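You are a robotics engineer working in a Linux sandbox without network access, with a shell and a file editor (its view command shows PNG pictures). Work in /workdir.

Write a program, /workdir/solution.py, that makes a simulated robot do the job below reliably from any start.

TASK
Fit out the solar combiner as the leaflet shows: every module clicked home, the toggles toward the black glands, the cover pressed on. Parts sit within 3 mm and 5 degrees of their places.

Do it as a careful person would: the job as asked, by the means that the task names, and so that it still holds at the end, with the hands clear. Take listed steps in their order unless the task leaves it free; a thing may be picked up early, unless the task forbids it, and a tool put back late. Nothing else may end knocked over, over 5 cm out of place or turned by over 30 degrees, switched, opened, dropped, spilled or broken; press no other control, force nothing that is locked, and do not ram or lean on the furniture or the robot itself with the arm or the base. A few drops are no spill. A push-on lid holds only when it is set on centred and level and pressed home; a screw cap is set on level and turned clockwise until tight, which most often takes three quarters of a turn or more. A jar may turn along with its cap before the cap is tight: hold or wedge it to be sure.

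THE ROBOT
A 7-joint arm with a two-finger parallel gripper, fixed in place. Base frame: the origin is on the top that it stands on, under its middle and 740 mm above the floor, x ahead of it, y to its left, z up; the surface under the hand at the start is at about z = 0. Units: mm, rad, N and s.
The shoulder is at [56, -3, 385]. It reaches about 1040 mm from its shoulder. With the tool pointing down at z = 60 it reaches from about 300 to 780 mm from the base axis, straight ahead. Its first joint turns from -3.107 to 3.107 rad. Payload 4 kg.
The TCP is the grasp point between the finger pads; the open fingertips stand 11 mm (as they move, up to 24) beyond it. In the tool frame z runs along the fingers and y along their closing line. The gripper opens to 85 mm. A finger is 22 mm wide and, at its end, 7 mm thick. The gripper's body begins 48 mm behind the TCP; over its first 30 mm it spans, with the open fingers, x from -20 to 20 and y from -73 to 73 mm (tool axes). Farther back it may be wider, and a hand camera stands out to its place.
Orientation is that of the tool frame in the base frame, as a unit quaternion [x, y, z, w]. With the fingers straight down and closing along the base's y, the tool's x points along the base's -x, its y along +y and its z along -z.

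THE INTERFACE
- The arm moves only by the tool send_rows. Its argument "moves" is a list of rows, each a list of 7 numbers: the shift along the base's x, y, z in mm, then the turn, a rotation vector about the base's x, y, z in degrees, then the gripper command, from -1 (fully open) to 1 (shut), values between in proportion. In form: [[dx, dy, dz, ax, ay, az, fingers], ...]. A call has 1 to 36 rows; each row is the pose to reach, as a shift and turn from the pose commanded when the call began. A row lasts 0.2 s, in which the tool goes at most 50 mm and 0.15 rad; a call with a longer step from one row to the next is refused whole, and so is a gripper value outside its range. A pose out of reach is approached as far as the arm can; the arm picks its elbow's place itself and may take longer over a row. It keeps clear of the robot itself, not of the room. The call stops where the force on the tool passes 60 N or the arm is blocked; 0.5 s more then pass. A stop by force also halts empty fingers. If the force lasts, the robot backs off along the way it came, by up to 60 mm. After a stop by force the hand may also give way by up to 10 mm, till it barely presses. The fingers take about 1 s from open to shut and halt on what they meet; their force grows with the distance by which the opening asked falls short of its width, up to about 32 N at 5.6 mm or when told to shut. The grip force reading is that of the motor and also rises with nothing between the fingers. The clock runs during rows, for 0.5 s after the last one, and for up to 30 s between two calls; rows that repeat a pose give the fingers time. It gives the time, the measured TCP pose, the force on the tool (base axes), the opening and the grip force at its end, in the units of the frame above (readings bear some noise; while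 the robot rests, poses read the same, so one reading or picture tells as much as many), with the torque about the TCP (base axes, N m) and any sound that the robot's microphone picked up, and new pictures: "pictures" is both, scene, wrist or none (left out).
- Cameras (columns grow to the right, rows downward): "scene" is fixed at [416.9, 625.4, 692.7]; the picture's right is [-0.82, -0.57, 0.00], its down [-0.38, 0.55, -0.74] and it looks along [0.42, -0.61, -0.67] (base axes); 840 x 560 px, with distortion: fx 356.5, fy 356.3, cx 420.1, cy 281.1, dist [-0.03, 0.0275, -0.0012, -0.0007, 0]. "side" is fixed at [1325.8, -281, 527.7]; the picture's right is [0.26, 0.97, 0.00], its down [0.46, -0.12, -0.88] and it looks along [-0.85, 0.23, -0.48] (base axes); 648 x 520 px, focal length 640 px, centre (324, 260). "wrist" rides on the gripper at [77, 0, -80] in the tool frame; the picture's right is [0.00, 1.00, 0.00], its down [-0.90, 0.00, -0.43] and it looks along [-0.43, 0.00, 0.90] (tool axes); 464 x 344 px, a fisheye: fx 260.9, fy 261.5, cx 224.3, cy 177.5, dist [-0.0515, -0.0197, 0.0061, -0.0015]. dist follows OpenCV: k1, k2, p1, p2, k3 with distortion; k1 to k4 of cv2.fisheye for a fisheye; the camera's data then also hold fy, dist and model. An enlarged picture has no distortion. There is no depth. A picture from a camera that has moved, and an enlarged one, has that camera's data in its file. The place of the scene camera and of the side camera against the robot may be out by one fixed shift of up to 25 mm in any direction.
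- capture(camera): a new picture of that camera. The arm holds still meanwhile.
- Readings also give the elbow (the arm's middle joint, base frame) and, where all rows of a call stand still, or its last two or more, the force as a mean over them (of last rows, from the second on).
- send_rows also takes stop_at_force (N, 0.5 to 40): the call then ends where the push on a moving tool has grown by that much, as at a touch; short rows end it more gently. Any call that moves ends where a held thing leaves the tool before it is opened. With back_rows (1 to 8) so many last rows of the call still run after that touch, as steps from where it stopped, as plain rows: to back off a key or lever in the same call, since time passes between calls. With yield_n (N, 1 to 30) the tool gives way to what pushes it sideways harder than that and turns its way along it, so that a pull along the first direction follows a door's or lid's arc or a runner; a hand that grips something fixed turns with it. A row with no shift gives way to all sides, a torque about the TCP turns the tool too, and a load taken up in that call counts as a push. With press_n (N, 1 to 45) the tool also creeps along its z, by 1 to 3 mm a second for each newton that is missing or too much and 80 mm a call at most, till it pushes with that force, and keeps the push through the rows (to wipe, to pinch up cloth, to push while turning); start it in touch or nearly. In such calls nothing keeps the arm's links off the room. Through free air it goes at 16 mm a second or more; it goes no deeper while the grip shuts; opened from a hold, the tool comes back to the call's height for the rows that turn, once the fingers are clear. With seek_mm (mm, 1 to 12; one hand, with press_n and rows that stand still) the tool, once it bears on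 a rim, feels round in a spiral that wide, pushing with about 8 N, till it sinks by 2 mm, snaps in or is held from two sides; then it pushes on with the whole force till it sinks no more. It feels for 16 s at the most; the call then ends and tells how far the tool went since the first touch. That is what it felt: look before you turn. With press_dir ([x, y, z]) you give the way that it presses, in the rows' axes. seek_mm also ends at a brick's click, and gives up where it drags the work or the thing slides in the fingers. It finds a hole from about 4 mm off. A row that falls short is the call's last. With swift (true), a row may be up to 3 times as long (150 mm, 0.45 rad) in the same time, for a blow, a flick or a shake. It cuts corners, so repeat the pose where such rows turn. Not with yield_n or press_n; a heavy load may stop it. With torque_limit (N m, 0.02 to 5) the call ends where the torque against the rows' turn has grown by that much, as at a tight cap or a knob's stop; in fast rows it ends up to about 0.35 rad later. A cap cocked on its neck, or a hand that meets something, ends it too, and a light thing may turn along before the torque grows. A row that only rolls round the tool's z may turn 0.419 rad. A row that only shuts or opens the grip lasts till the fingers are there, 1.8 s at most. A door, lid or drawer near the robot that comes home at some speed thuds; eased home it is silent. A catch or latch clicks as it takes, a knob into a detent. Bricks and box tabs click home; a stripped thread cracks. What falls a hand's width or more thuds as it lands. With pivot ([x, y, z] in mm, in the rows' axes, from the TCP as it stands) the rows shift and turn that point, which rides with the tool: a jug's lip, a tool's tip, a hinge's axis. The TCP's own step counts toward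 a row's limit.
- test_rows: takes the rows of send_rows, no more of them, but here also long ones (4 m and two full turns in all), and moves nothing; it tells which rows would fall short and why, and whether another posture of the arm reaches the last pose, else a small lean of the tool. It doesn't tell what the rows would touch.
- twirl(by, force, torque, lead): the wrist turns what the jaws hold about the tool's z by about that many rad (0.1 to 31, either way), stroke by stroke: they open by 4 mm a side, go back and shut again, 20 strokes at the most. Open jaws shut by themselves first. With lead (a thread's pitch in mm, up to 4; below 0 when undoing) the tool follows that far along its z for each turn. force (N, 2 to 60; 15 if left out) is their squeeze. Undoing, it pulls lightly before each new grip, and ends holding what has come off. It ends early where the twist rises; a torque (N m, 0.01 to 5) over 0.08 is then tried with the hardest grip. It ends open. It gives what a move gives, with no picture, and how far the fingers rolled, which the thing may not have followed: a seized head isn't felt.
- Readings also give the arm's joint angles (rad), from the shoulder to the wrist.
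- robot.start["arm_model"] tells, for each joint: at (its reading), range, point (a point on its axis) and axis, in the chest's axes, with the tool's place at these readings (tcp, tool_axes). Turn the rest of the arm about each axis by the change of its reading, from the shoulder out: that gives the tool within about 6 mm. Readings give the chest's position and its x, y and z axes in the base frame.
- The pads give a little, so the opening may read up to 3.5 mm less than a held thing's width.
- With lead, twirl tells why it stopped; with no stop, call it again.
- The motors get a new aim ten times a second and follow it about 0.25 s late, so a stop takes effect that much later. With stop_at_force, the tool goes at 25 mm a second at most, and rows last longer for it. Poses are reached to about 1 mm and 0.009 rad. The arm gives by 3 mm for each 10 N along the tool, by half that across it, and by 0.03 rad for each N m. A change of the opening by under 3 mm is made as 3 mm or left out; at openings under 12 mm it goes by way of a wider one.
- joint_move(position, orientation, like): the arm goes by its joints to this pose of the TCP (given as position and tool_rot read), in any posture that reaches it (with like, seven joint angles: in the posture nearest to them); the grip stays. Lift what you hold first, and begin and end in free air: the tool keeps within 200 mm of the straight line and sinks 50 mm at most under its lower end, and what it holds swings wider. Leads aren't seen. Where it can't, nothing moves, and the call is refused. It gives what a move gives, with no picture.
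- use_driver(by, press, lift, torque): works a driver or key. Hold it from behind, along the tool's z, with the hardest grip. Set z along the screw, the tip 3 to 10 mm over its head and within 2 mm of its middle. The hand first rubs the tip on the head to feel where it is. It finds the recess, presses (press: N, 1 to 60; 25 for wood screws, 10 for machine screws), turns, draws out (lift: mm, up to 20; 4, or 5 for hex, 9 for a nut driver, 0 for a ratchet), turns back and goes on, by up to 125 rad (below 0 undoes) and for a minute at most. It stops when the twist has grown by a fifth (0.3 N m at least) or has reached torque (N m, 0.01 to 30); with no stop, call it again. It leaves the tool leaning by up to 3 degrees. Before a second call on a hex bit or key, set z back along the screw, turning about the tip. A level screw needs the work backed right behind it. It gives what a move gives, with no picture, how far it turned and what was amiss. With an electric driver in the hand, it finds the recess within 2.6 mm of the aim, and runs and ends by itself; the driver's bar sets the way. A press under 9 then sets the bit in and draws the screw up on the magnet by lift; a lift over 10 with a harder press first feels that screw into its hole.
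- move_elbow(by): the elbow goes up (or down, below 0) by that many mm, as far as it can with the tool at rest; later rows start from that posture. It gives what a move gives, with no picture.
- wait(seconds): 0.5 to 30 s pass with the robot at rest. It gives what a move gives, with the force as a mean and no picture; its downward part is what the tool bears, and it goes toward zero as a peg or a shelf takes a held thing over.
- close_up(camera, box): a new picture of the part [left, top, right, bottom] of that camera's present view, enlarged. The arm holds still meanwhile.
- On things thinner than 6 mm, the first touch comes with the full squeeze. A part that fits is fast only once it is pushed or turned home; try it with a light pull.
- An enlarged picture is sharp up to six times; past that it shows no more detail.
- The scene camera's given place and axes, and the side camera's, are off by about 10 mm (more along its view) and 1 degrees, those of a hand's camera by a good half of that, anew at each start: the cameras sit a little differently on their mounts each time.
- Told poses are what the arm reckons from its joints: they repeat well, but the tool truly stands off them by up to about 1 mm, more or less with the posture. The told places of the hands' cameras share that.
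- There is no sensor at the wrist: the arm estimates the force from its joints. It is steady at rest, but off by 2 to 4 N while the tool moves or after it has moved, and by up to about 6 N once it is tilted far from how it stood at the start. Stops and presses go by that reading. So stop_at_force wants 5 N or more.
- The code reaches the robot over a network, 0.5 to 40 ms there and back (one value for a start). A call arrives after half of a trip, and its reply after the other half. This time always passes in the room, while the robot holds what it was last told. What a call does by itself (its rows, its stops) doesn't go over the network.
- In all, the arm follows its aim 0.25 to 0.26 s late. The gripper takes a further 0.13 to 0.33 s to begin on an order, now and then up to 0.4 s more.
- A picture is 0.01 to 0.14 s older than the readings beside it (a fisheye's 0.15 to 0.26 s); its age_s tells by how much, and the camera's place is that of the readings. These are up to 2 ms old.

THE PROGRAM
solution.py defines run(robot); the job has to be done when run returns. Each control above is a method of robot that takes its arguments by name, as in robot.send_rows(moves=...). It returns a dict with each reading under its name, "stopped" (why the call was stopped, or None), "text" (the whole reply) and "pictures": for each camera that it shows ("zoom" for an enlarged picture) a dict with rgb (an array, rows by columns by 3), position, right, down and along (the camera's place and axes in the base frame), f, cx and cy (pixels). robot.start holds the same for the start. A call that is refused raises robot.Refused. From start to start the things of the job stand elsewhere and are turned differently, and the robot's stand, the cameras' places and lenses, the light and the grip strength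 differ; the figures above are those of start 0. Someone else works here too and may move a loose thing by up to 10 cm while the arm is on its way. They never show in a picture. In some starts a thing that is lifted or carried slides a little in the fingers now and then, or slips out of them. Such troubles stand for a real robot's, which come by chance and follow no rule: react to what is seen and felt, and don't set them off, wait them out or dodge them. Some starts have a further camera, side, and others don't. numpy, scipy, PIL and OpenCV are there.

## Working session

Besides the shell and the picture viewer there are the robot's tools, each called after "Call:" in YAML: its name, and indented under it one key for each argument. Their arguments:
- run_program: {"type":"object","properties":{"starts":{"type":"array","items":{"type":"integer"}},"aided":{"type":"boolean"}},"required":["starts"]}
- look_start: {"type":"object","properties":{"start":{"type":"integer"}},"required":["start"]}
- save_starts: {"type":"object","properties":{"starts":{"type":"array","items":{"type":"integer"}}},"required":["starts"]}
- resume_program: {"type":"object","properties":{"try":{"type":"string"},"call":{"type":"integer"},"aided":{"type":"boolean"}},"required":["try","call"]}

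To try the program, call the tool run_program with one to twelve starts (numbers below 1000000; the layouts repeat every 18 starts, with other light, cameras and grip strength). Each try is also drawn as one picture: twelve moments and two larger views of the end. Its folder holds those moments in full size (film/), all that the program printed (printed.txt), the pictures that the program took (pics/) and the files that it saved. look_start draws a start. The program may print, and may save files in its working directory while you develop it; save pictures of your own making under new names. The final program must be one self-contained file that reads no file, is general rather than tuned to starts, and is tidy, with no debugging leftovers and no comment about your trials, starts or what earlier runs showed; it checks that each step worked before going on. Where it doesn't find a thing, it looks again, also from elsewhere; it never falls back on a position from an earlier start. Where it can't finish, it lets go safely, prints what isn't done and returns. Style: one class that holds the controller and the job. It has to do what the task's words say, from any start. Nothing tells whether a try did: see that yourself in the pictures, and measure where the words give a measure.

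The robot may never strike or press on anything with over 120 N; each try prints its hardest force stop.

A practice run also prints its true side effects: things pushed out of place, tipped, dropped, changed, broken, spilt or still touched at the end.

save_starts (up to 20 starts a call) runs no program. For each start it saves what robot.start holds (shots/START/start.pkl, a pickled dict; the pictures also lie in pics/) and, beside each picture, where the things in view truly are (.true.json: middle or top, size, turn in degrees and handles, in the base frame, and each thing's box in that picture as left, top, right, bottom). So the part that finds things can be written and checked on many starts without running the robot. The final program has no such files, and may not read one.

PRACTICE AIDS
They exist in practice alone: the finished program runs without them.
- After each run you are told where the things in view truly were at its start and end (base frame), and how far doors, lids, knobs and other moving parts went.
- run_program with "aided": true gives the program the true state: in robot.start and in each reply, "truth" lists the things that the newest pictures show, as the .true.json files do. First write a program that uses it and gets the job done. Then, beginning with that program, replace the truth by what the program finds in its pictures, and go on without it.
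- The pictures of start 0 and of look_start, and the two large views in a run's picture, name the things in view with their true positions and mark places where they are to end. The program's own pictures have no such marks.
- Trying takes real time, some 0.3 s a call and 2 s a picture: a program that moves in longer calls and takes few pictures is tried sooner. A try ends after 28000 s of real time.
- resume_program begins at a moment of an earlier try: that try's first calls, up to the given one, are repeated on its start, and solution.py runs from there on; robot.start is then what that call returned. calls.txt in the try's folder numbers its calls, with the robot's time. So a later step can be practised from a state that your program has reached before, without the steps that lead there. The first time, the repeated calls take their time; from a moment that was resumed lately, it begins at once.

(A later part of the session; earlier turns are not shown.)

```bash
cd /workdir; head -24 runs/006_start14/printed.txt | cut -c1-200; cat > vw.py <<'E'
import pickle,cv2,numpy as np
def M(L,idx,out,cols,sc=1):
    ims=[cv2.resize(L[i]['pic']['rgb'][...,::-1].copy(),None,fx=sc,fy=sc,interpolation=cv2.INTER_CUBIC) for i in idx]
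    for i,im in zip(idx,ims): cv2.putText(im,str(i),(5,20),0,0.7,(0,255,255),2)
    tile(ims,out,cols)
def tile(ims,out,cols):
    ims=list(ims); h=max(i.shape[0] for i in ims); w=max(i.shape[1] for i in ims)
    ims=[cv2.copyMakeBorder(i,0,h-i.shape[0],0,w-i.shape[1],0) for i in ims]
    while len(ims)%cols: ims.append(ims[0]*0)
    cv2.imwrite(out,np.vstack([np.hstack(ims[k:k+cols]) for k in range(0,len(ims),cols)]))
E
python3 - <<'E'
from vw import *
L=pickle.load(open('runs/006_start14/log.pkl','rb'))
print([(i,l['name']) for i,l in enumerate(L) if l['name']!='boxq'])
idx=[i for i,l in enumerate(L) if l['name'] in('brk','iso','stop','cart','base')]
M(L,idx[:16],'v/b.png',4)
E
```

```text
[440. 340. 320.] [440.0, 339.9, 319.9] [439.7, 340.1, 320.1] [ 0.73  0.54  0.    1.4  -0.    1.19  2.41] [0.731, 0.541, 0.007, 1.407, -0.003, 1.192, 2.417] 3.4
time_s: 3.4
position: [440.0, 339.9, 319.9]
tool_rot: [0.0, 1.0, 0.001, 0.0]
ft_force: [0.2, 1.6, 0.3]
moment: [-0.25, -0.2, 0.09]
opening: 85.2
grasp_force: 0.0
joint angles: [0.73, 0.543, 0.005, 1.405, -0.005, 1.194, 2.419]
elbow: [226.0, 141.0, 745.0]
chest position: [0.1, 0.0, 384.7]
chest axes: [[1.0, -0.0001, 0.0], [0.0001, 1.0, 0.0], [0.0, 0.0, 1.0]]
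[448.3 345.  202.2] [448.1, 344.7, 201.8] [448.0, 344.8, 202.3] [ 0.73  0.7  -0.    1.53  0.    0.91  2.42] [0.71, 0.703, -0.021, 1.536, 0.016, 0.902, 2.405] 5.9
[455.  303.1 197.6] [455.0, 303.5, 197.7] [454.9, 303.5, 197.7] [ 0.51  0.61 -0.    1.79 -0.39  0.64  1.36] [0.531, 0.611, 0.026, 1.792, -0.408, 0.646, 1.379] 10.7
[397.3 345.  193.2] [397.6, 345.1, 193.1] [397.7, 345.0, 193.1] [ 0.98  0.58 -0.    1.93  0.61  0.51 -1.5 ] [1.005, 0.576, 0.038, 1.934, 0.585, 0.501, -1.47] 20.7
[455.  338.3 202.2] [455.0, 337.7, 202.0] [454.8, 337.9, 202.2] [ 0.71  0.7   0.    1.53 -0.    0.91 -2.28] [0.723, 0.702, 0.024, 1.536, -0.016, 0.904, -2.26] 24.8
[369.8 345.  181.8] [370.0, 345.2, 181.7] [370.0, 345.0, 181.7] [1.09 0.59 0.   2.04 0.93 0.49 1.22] [1.101, 0.585, 0.021, 2.035, 0.902, 0.475, 1.253] 36.6
[455.  430.2 181.8] [454.7, 430.0, 181.6] [454.7, 430.1, 181.8] [0.96 1.16 0.   0.71 0.25 1.64 0.58] [0.96, 1.155, 0.009, 0.714, 0.243, 1.632, 0.588] 41.8
no ik [653.47545074 583.1781455  174.48855723]
no ik [598.19855348 570.53676796 191.71549342]
no ik [642.53224166 457.90051514 206.62354026]
[558.4 446.8 204.2] [558.5, 446.2, 204.5] [558.5, 446.5, 204.3] [ 0.73  0.81 -0.    1.37  0.    0.61  0.  ] [0.73, 0.81, 0.002, 1.37, -0.003, 0.611, 0.005] 46.6
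no ik [615.30329735 497.82273423 212.64284542]
no ik [659.42559709 537.37784582 195.41992516]
[(0, 'box'), (5, 'box'), (10, 'box'), (15, 'box'), (20, 'box'), (25, 'box'), (30, 'brk'), (31, 'iso'), (32, 'iso'), (33, 'iso'), (34, 'iso'), (35, 'iso'), (36, 'stop'), (37, 'stop'), (38, 'stop'), (39, 'cart'), (40, 'cart'), (41, 'cart'), (42, 'cart'), (43, 'cart'), (44, 'cover'), (45, 'cover'), (46, 'cover'), (47, 'cover'), (48, 'cover'), (49, 'cover'), (50, 'base')]
```

View /workdir/v/b.png

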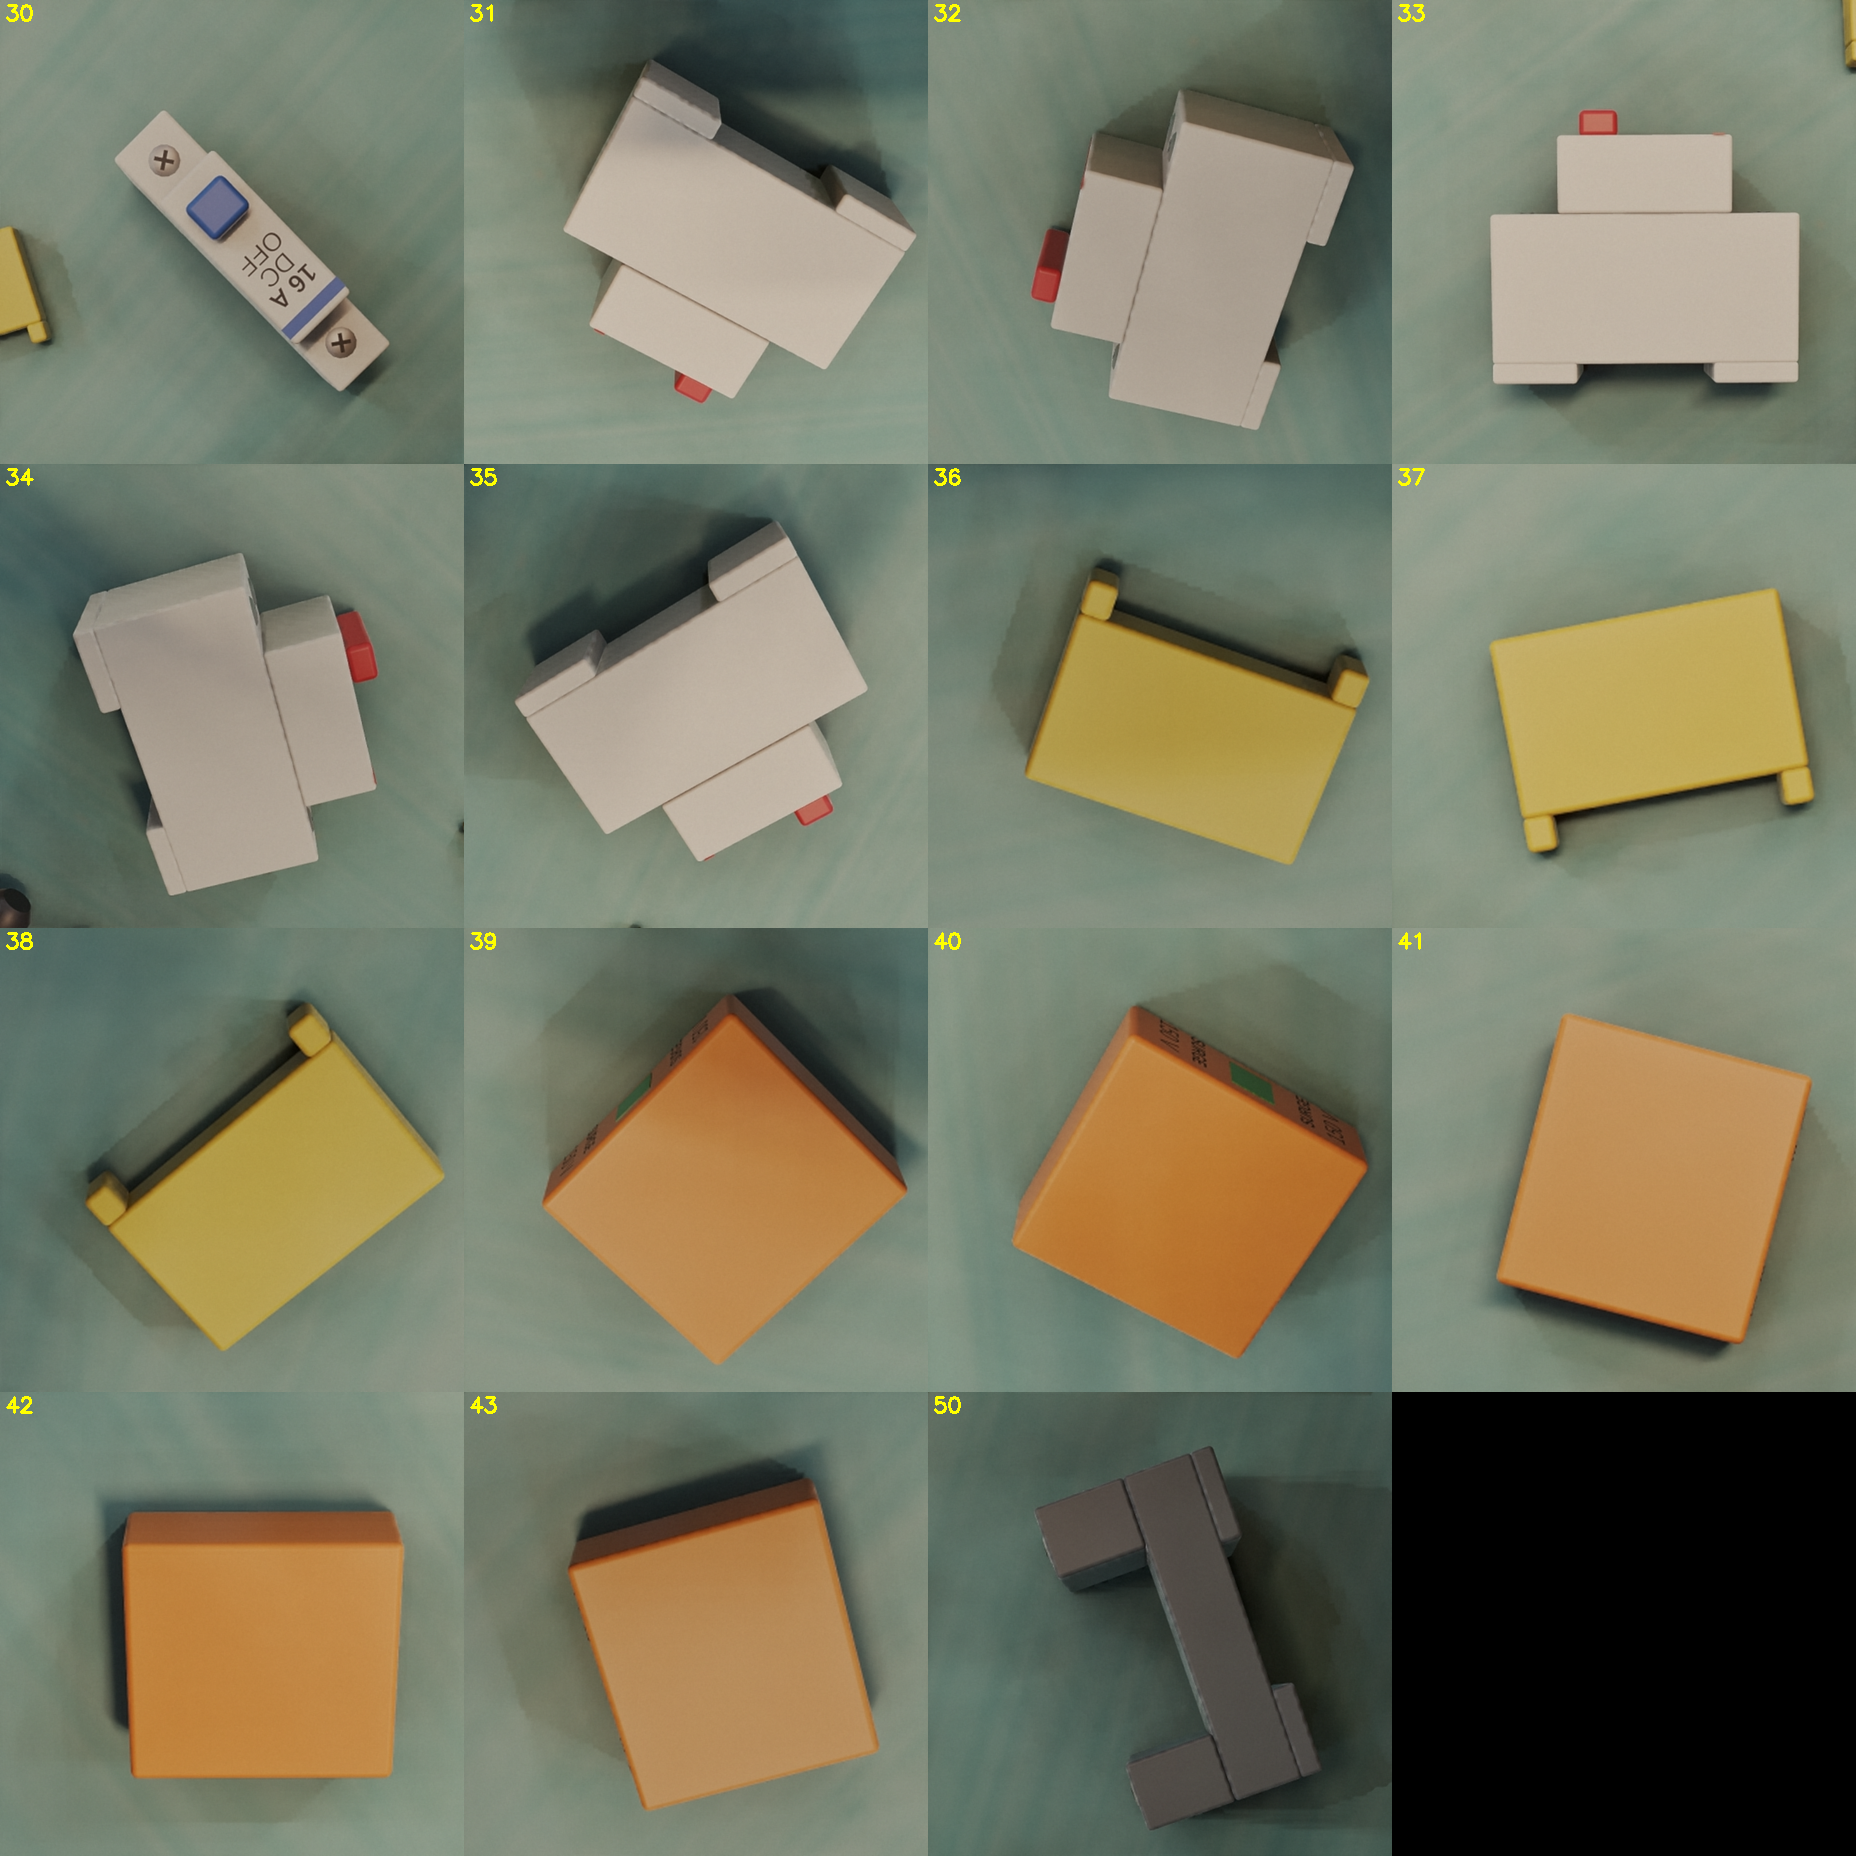

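```bash
cd /workdir; python3 - <<'E'
from vw import *
L=pickle.load(open('runs/006_start14/log.pkl','rb'))
M(L,[10,11,13,20,21,22,25,27,28,44,46,49],'v/b.png',4)
E
```

```text
(no output)
```

View /workdir/v/b.png

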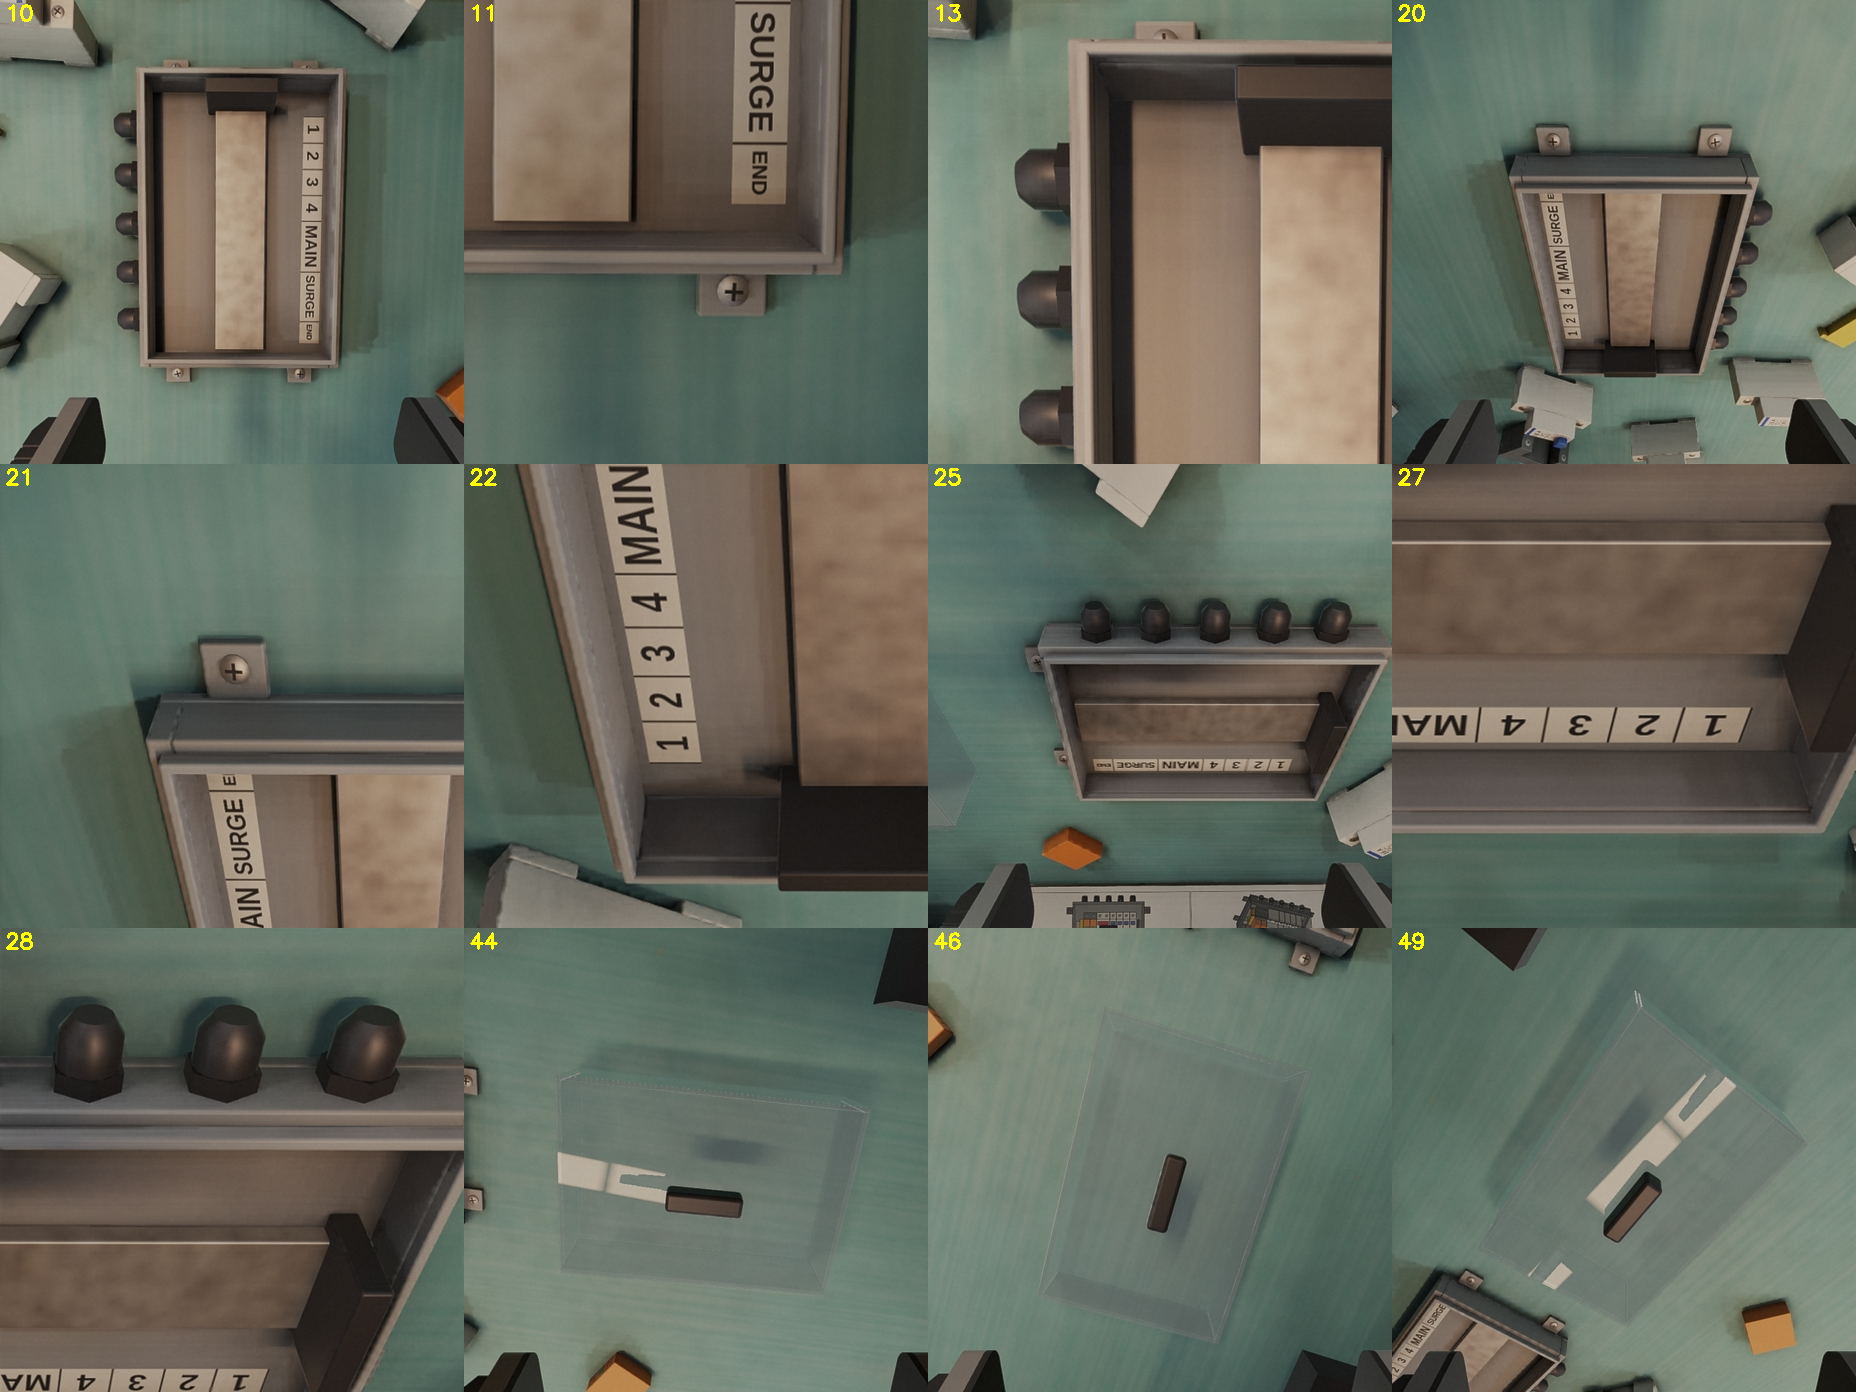

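```bash
cd /workdir; python3 - <<'E'
import pickle,numpy as np
np.set_printoptions(precision=1,suppress=True)
L=pickle.load(open('runs/006_start14/log.pkl','rb'))
def tri(*obs):
    A=np.zeros((3,3));b=np.zeros(3)
    for i,u,v in obs:
        p=L[i]['pic']; d=p['along']+p['right']*(u%464-p['cx'])/p['f']+p['down']*(v%464-p['cy'])/p['f']; d/=np.linalg.norm(d)
        P=np.eye(3)-np.outer(d,d); A+=P; b+=P@p['position']
    return np.linalg.solve(A,b)
print('label1 in',tri((10,303.5,117),(25,1292,759),(22,701,763)))
print('label1 out',tri((10,323.5,117.5),(25,1287,770),(22,650,762)))
print('labelE in',tri((10,299,342),(25,1093,759)))
print('labelE out',tri((10,317.5,342),(25,1094,770)))
print('rail s g',tri((10,215.5,111),(25,1319,703)))
print('rail s l',tri((10,266,111.5),(25,1306,742),(22,801,786)))
print('rail e g',tri((10,215.5,349),(25,1075,703)))
print('rail e l',tri((10,263,349),(25,1082,742)))
print('lip s l',tri((10,345,69),(25,1319,800),(22,624,882)))
print('lip e l',tri((10,335,365),(25,1080,800),(21,161,764)))
print('lip e g',tri((10,141,365),(25,1045,659),(20,1752,188)))
print('ledge e l',tri((11,841,274),(21,147,738)))
print('foot e l',tri((21,160,694),(20,1515,156)))
print('stop top',tri((13,1237,66),(28,392,1295)),tri((13,1237,98),(28,360,1295)))
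print('tab screw',tri((11,733,292),(21,233,670)), tri((10,177,373),(20,1714,142)),tri((11,698,315),(21,262,641)),tri((11,766,315),(21,200,641)))
print('gland',tri((13,1015,180),(28,377,1015)),tri((13,1017,298),(28,232,1015)))
print('cover', tri((44,866,1112),(46,1106,1011)),tri((44,866,1112),(46,1308,1073)),tri((44,866,1112),(46,1218,1341)),tri((44,866,1112),(46,1040,1294)))
print('handle',tri((44,704,1205),(46,1166,1194),(49,1630,1210)))
E
```

```text
label1 in [554.2 301.9   8.5]
label1 out [553.9 288.3   8.4]
labelE in [397. 297.   4.]
labelE out [396.5 283.4   3.9]
rail s g [557.9 358.5   8.4]
rail s l [555.4 328.4  15.5]
rail e g [392.8 357.7   8.3]
rail e l [393.1 323.8  11.6]
lip s l [574.7 281.2  32.9]
lip e l [387.3 282.1  33.3]
lip e g [386.8 408.8  32.7]
ledge e l [381.3 279.2  29.3]
foot e l [266.4 344.6 220.9]
stop top [566.1 363.4  37. ] [558.  363.3  37. ]
tab screw [372.  301.4  10.7] [371.9 389.1  11.5] [365.3 309.8   8.3] [365.5 292.8   8. ]
gland [547.  427.8  11.8] [514.  427.6  11.7]
cover [230.6 289.8 441.1] [220.8 292.9 303.9] [108.5 273.3  77.2] [323.1 269.1 617.1]
handle [192.9 342.   80.7]
```

```bash
cd /workdir; cat > meas.py <<'E'
import pickle,numpy as np,cv2
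from scipy.spatial.transform import Rotation as Rot
from scipy.optimize import least_squares
from vw import tile
np.set_printoptions(precision=2,suppress=True,linewidth=150)
def inside(P,B): return ((P[:,None]>B[None,:,0])&(P[:,None]<B[None,:,1])).all(2)
def pieces(B,step,skip=()):
    out=[]
    for b,(lo,hi) in enumerate(B):
        if b in skip: continue
        for a in range(3):
            L=hi[a]-lo[a]
            if L<3: continue
            n=int(np.ceil(L/step)); u,v=(a+1)%3,(a+2)%3
            for su in(0,1):
                for sv in(0,1):
                    for k in range(n):
                        w=np.zeros(3); w[a]=(k+.5)/n; w[u]=su; w[v]=sv; P=lo+w*(hi-lo)
                        n1=np.eye(3)[u]*(2*su-1); n2=np.eye(3)[v]*(2*sv-1)
                        occ=inside(np.array([P+.04*(n1+n2),P+.04*(n1-n2),P+.04*(n2-n1)]),B).any(1)
                        if occ.sum()==0: out.append((b,w,np.eye(3)[a],L/n/2,n1,n2,1))
                        elif occ[0] and occ.sum()==2: out.append((b,w,np.eye(3)[a],L/n/2,n1,n2,0))
    return [np.array(x) for x in zip(*out)]
def hidden(P,C,B):
    d=C-P; d=np.where(abs(d)<1e-9,1e-9,d)
    t0=(B[None,:,0]+.02-P[:,None])/d[:,None]; t1=(B[None,:,1]-.02-P[:,None])/d[:,None]
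    a=np.minimum(t0,t1).max(2); b=np.maximum(t0,t1).min(2)
    return ((a<b)&(b>1e-4)&(a<1)).any(1)
def cam(p,he):
    R=np.c_[p['right'],p['down'],p['along']]; R=Rot.from_matrix(R).as_matrix()
    return p['position']+R@he[:3],R@Rot.from_rotvec(he[3:]/100).as_matrix()
def proj(p,C,R,X):
    c=(X-C)@R; return np.c_[p['cx']+p['f']*c[:,0]/c[:,2],p['cy']+p['f']*c[:,1]/c[:,2]]
def search(img,u,t,half,S):
    n=np.c_[-t[:,1],t[:,0]]; s=np.arange(-S-1.5,S+1.6,.5); k=np.linspace(-.7,.7,7)
    G=u[:,None,None]+n[:,None,None]*s[None,:,None,None]+t[:,None,None]*(half[:,None]*k)[:,None,:,None]
    G=G.reshape(len(u),-1,2).astype(np.float32)
    I=cv2.remap(img,G[...,0],G[...,1],cv2.INTER_LINEAR,borderMode=cv2.BORDER_REPLICATE).reshape(len(u),len(s),len(k),3).mean(2)
    g=np.linalg.norm(I[:,2:]-I[:,:-2],axis=2); s=s[1:-1]
    pk=(g[:,1:-1]>=g[:,2:])&(g[:,1:-1]>g[:,:-2])
    sc=np.sqrt(g[:,1:-1])*pk*np.exp(-.5*(s[1:-1]/(S*.7))**2); i=sc.argmax(1)+1; r=np.arange(len(u))
    a,b,c=g[r,i-1],g[r,i],g[r,i+1]; off=s[i]+.25*(a-c)/np.minimum(a-2*b+c,-1e-6)
    return u+n*off[:,None],n,b*(sc.max(1)>0)
def fit(L,idx,model,par,free,pose,he,fithe,ranges,step=8,skip=(),bev=0.,out=None,thr=4,glass=0,zfree=True,show=None,pv=0.0):
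    names=list(free); par=dict(par); pose=np.array(pose,float); he=np.array(he,float)
    def T(pose): return pose[:3],Rot.from_rotvec([0,0,np.radians(pose[3])]).as_matrix()
    dv=np.zeros((len(idx),3))
    for S in ranges:
        B=model(par); bi,w,D,half,n1,n2,cvx=pieces(B,step,skip); obs=[]; ims=[]
        def pts(par): B=model(par); return B[bi,0]+w*(B[bi,1]-B[bi,0])
        P=pts(par); o,Q=T(pose)
        for k,i in enumerate(idx):
            p=L[i]['pic']; C,R=cam(p,he); C=C+dv[k]; Cl=(C-o)@Q
            img=cv2.GaussianBlur(p['rgb'].astype(np.float32),(0,0),.7)
            u=proj(p,C,R,P@Q.T+o); u2=proj(p,C,R,(P+D*half[:,None])@Q.T+o)-u; h=np.linalg.norm(u2,axis=1)
            ok=~hidden(P,Cl,B[glass:])&(u>8).all(1)&(u<456).all(1)&(h>2)
            m=np.cross(D,P-Cl); m/=np.linalg.norm(m,axis=1)[:,None]
            a,b=(m*n1).sum(1),(m*n2).sum(1); sil=a*b>0
            sh=np.where(sil[:,None],-(n1+n2)+m*np.sign(a+b)[:,None],-.29*(n1+n2))*cvx[:,None]
            mm=p['f']/np.linalg.norm(Cl)
            q,n,g=search(img,u[ok],(u2/h[:,None])[ok],h[ok],max(1.5,S*mm)); good=g>thr; j=np.flatnonzero(ok)[good]
            obs.append((p,j,q[good],n[good],np.minimum(g[good]/15,1)**.5/mm,sh[j]))
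            im=cv2.resize(p['rgb'][...,::-1],None,fx=2,fy=2,interpolation=cv2.INTER_CUBIC)
            for a,b in zip(u[ok],u2[ok]): cv2.line(im,tuple(((a-b*.5+.25)*32).astype(int)),tuple(((a+b*.5+.25)*32).astype(int)),(0,0,255),1,cv2.LINE_AA,4)
            ims.append(im)
        def unpack(x):
            q=dict(par); q.update(zip(names,x[10:10+len(names)])); return x[:4],x[4:10],q,x[10+len(names):].reshape(-1,3)
        x0=np.r_[pose,he,[par[k] for k in names],dv.ravel()]
        def res(x):
            ps,h,q,dv=unpack(x); o,Q=T(ps); P=pts(q); r=[]
            for k,(p,j,uq,n,wt,sh) in enumerate(obs):
                C,R=cam(p,h); r.append(((proj(p,C+dv[k],R,(P[j]+sh*q.get('bev',bev))@Q.T+o)-uq)*n).sum(1)*wt)
            return np.concatenate(r+[(h-he)*(.002 if fithe else 50),(x[10:10+len(names)]-x0[10:10+len(names)])*.05,dv.ravel()*(.15/pv if pv else 50),[(ps[2]-pose[2])*(0 if zfree else 50)]])
        s=least_squares(res,x0,loss='cauchy',f_scale=max(.12,S/4),max_nfev=25); pose,he,par,dv=unpack(s.x)
    print('pose',pose,'he',he,'med',np.median(abs(s.fun)).round(3)); print({k:round(float(par[k]),2) for k in names})
    if pv: print('dv',dv.T)
    if out: tile([ims[k] for k in (show or range(min(4,len(ims))))],out,2)
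    return pose,he,par
def bx(*a): return np.array(a,float).reshape(-1,3,2).transpose(0,2,1)
def boxmodel(p):
    g=lambda s:[p[k] for k in s.split()]
    X,Y,Xi,Yi,Xl,Yl,zf,zw,zl=g('X Y Xi Yi Xl Yl zf zw zl')
    b=[[-X,X,-Y,Y,0,zf],[-X,X,Yi,Y,zf,zw],[-X,X,-Y,-Yi,zf,zw],[Xi,X,-Yi,Yi,zf,zw],[-X,-Xi,-Yi,Yi,zf,zw],
       [-Xl,Xl,Yi,Yl,zw,zl],[-Xl,Xl,-Yl,-Yi,zw,zl],[Xi,Xl,-Yi,Yi,zw,zl],[-Xl,-Xi,-Yi,Yi,zw,zl],
       [p['s1'],p['r1'],p['ry']-p['rw'],p['ry']+p['rw'],zf,p['zr']],[p['s0'],p['s1'],p['ry']-p['sw'],p['ry']+p['sw'],zf,p['zs']],
       [p['l0'],p['l1'],p['ly0'],p['ly1'],zf,zf+.1]]
    for sy in(-1,1):
        y=sy*p['ty']; b+=[[X,p['tx'],y-p['tw'],y+p['tw'],0,p['tz']],[-p['tx'],-X,y-p['tw'],y+p['tw'],0,p['tz']]]
    for k in range(-2,3): b.append([k*33-9,k*33+9,-86,-Y,4,22])
    return bx(*b)
E
cat > m1.py <<'E'
from meas import *
L=pickle.load(open('runs/006_start14/log.pkl','rb'))
par=dict(X=98,Y=68,Xi=91,Yi=61,Xl=94,Yl=64,zf=3,zw=26,zl=30,s0=-86,s1=-77,r1=87,ry=0,rw=17.5,zr=9,sw=22.5,zs=35,l0=-75,l1=83,ly0=46,ly1=60,ty=44,tw=8.5,tx=114,tz=5)
sk=range(16,21)
pose,he,par=fit(L,[0,5,10,15,20,25],boxmodel,par,[],[480,345,2,180],np.zeros(6),True,[5,4,3,2],skip=sk,out='v/a.png',show=[0,2,4,5])
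pickle.dump((pose,he,par),open('m1.pkl','wb'))
E
time python3 m1.py
```

```text
pose [479.97 345.63   0.07 180.8 ] he [-8.02 -0.42  0.21  0.64  1.67 -1.15] med 0.555
{}
real	0m2.086s
user	0m3.261s
sys	0m0.163s
```

View /workdir/v/a.png

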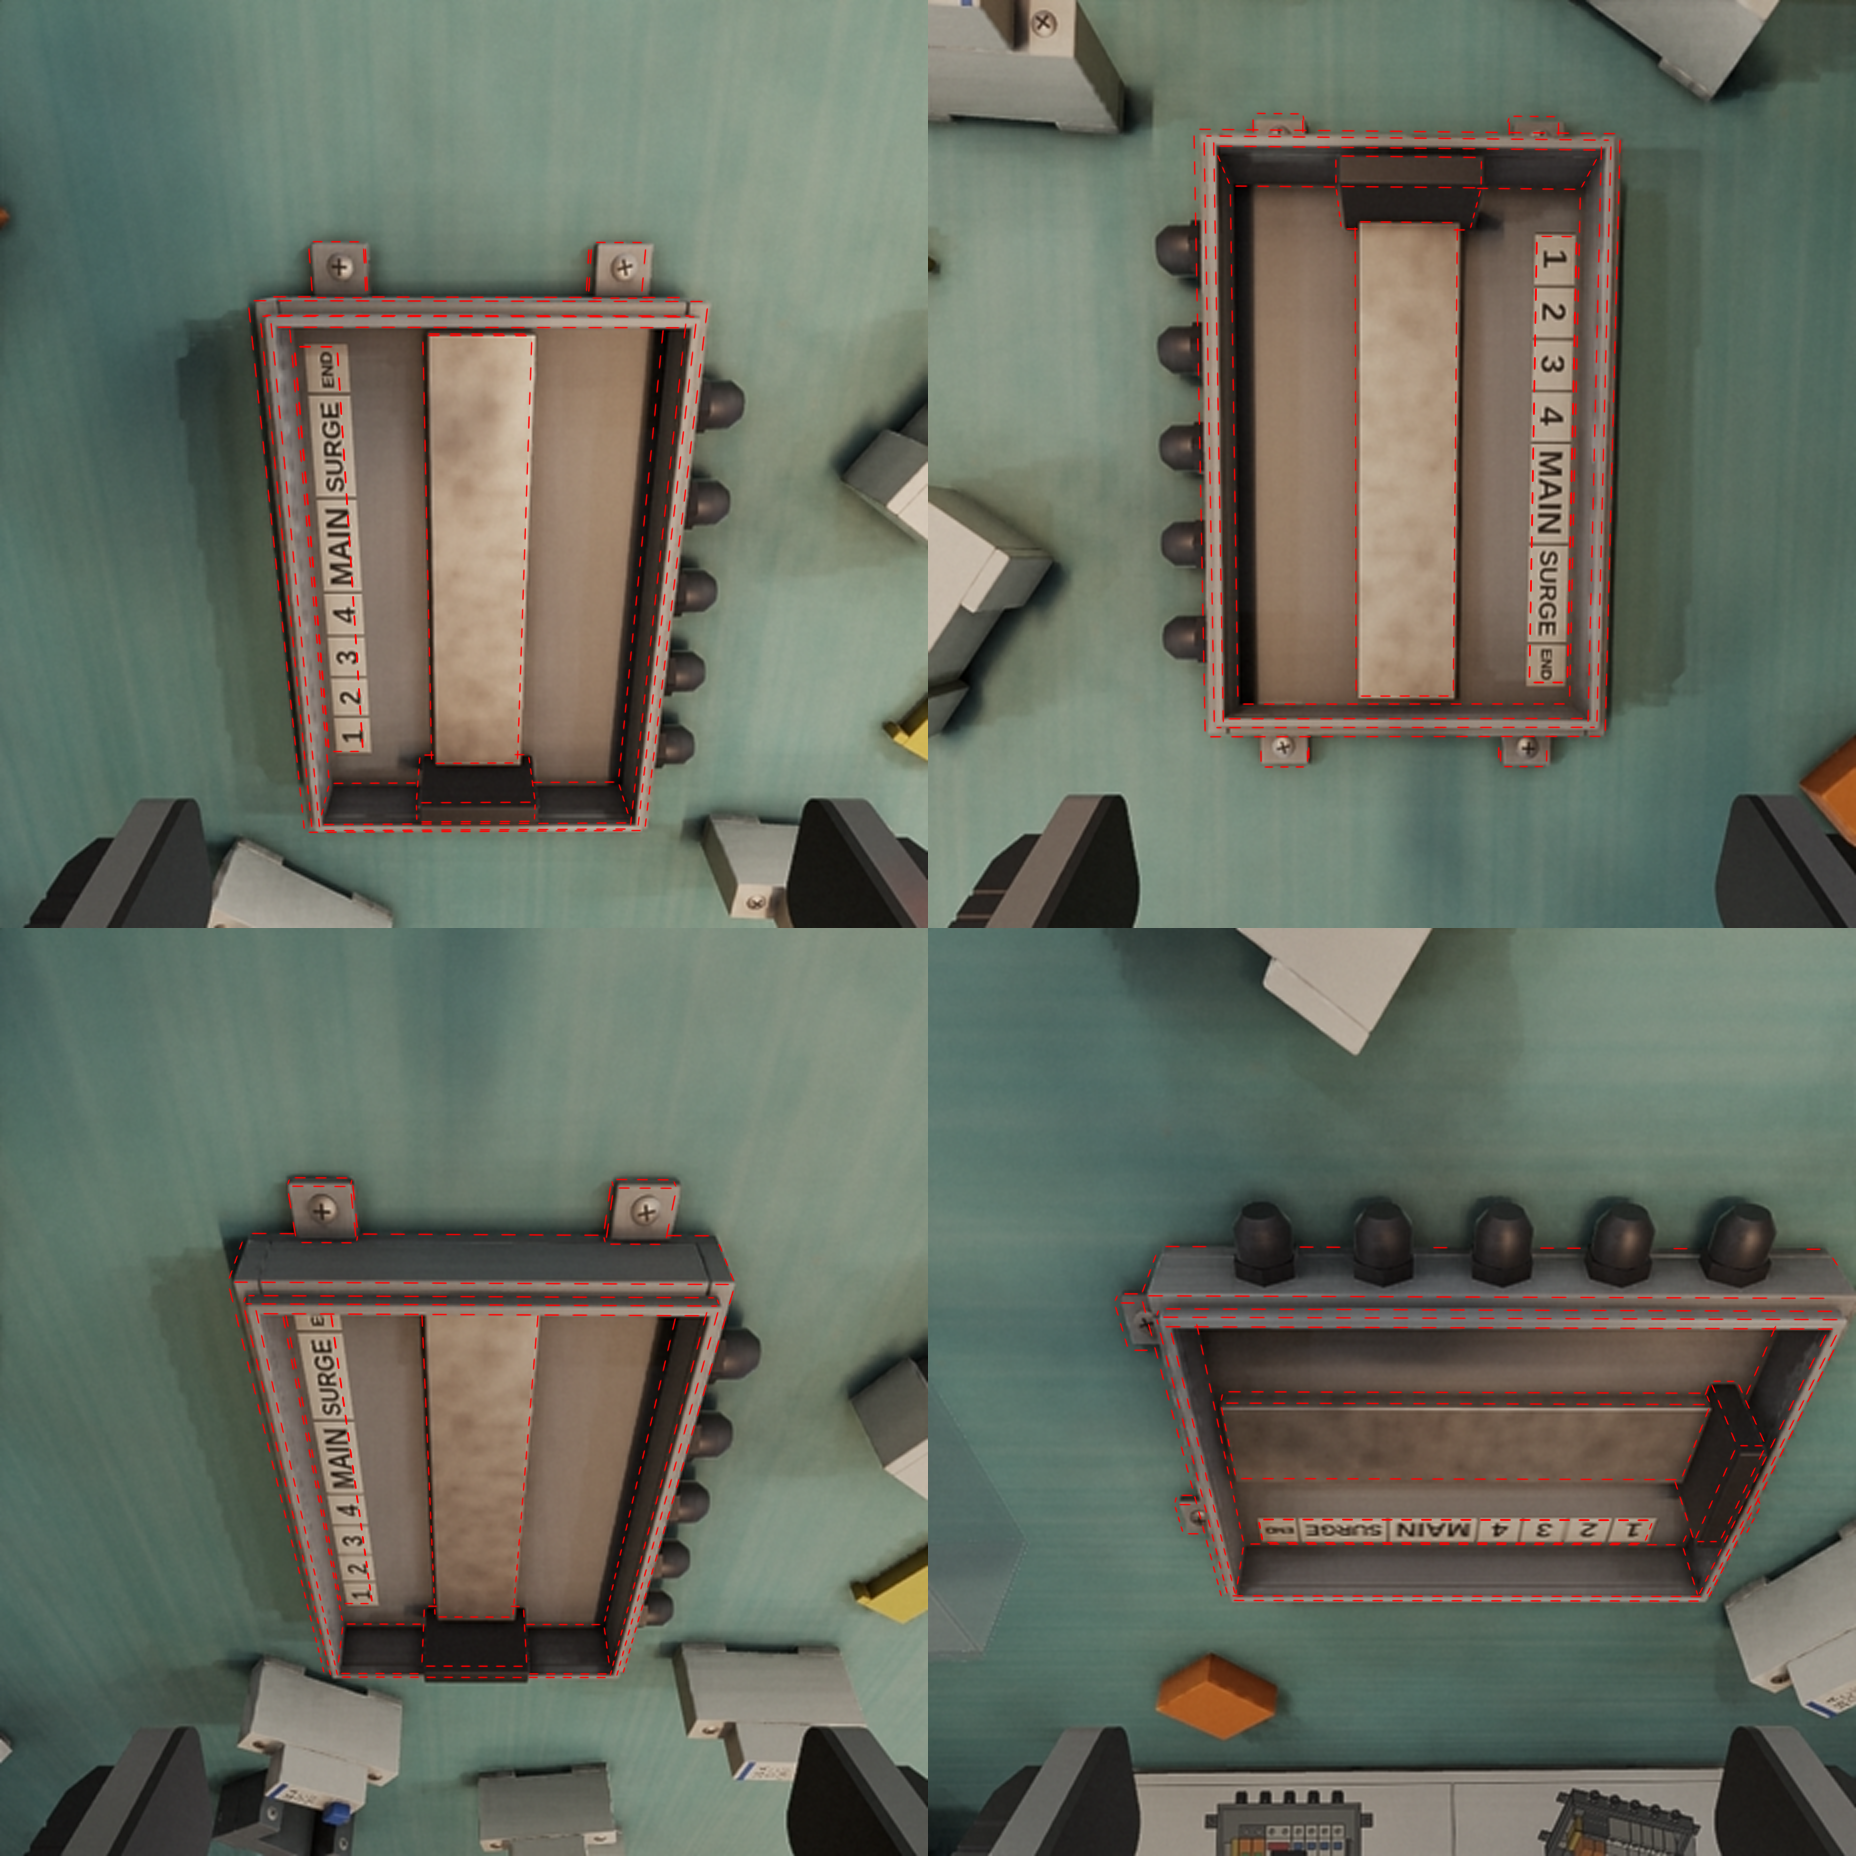

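```bash
cd /workdir; cat > m2.py <<'E'
from meas import *
L=pickle.load(open('runs/006_start14/log.pkl','rb'))
pose,he,par=pickle.load(open('m1.pkl','rb'))
sk=range(16,21); par['bev']=.5
big=[0,5,10,15,20,25]
pose,he,par=fit(L,big,boxmodel,par,[],pose,he,True,[3,2,2,1.5,1.5],skip=sk,pv=1)
free=[k for k in par if k not in('bev',)]
pose,he,par=fit(L,big,boxmodel,par,free,pose,he,True,[2,1.5,1.5,1],skip=sk,pv=1)
pose,he,par=fit(L,list(range(30)),boxmodel,par,free,pose,he,True,[1.5,1.2,1,.8,.8],skip=sk,pv=.5,out='v/a.png',show=[11,13,21,28],step=10)
pickle.dump((pose,he,par),open('m2.pkl','wb'))
E
time python3 m2.py
```

```text
pose [479.93 345.44   0.04 180.33] he [-5.88 -0.95  0.3   0.49  0.75 -0.62] med 0.383
{}
dv [[ 0.02 -0.04 -0.31 -0.05  0.39 -0.01]
 [-0.06 -0.05 -0.03 -0.    0.03  0.11]
 [-0.55  1.86  0.19 -0.33 -0.66  0.08]]
pose [482.12 345.27  -2.04 179.92] he [ -5.4    2.93 -22.53   0.74   0.31   0.02] med 0.121
{'X': 105.81, 'Y': 73.45, 'Xi': 98.51, 'Yi': 66.01, 'Xl': 101.83, 'Yl': 69.26, 'zf': 5.2, 'zw': 26.92, 'zl': 33.76, 's0': -91.8, 's1': -82.5, 'r1': 94.76, 'ry': 0.09, 'rw': 18.56, 'zr': 12.25, 'sw': 24.03, 'zs': 42.14, 'l0': -81.22, 'l1': 90.84, 'ly0': 47.55, 'ly1': 62.85, 'ty': 48.64, 'tw': 9.4, 'tx': 123.01, 'tz': 3.34}
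dv [[ 0.18 -0.35 -0.01  0.   -0.03  0.2 ]
 [ 0.    0.06 -0.09 -0.06  0.04  0.05]
 [-0.28  0.04  0.08  0.03  0.04  0.07]]
pose [483.7  345.27  -3.02 180.04] he [ -5.96   5.54 -40.26   0.77   0.38  -0.18] med 0.104
{'X': 112.12, 'Y': 77.79, 'Xi': 104.28, 'Yi': 69.88, 'Xl': 107.86, 'Yl': 73.41, 'zf': 5.8, 'zw': 28.79, 'zl': 35.91, 's0': -97.03, 's1': -87.24, 'r1': 100.3, 'ry': 0.09, 'rw': 19.61, 'zr': 13.42, 'sw': 25.52, 'zs': 45.3, 'l0': -86.1, 'l1': 96.15, 'ly0': 50.33, 'ly1': 66.53, 'ty': 51.53, 'tw': 9.98, 'tx': 130.31, 'tz': 3.8}
dv [[ 0.16  0.2   0.77 -0.36  0.16 -0.3  -0.28 -0.56 -0.35 -0.22 -0.01  0.08  0.09 -0.32  0.2  -0.14 -0.13  0.33  0.22  0.04 -0.14 -0.07 -1.95 -0.01
   0.41  0.29 -0.02  0.15 -0.13  0.41]
 [ 0.04 -0.03 -0.22 -0.24 -0.16 -0.02  0.11  0.11  0.19 -0.   -0.26 -0.22 -0.14 -0.27 -0.1  -0.04  0.05 -0.02  0.22 -0.22  0.11  0.04  0.3   0.07
   0.19 -0.09 -0.52  0.28  0.46  0.42]
 [-0.13 -0.21 -1.12  0.12  0.18  0.12  0.11 -0.1  -0.23  0.73  0.14 -0.81 -0.09  0.59 -0.02  0.03 -0.92 -0.57 -1.08 -0.19  0.18  0.25  1.25 -0.11
  -0.61  0.26 -0.45  0.44  0.7   0.69]]
real	0m25.373s
user	0m36.747s
sys	0m0.244s
```

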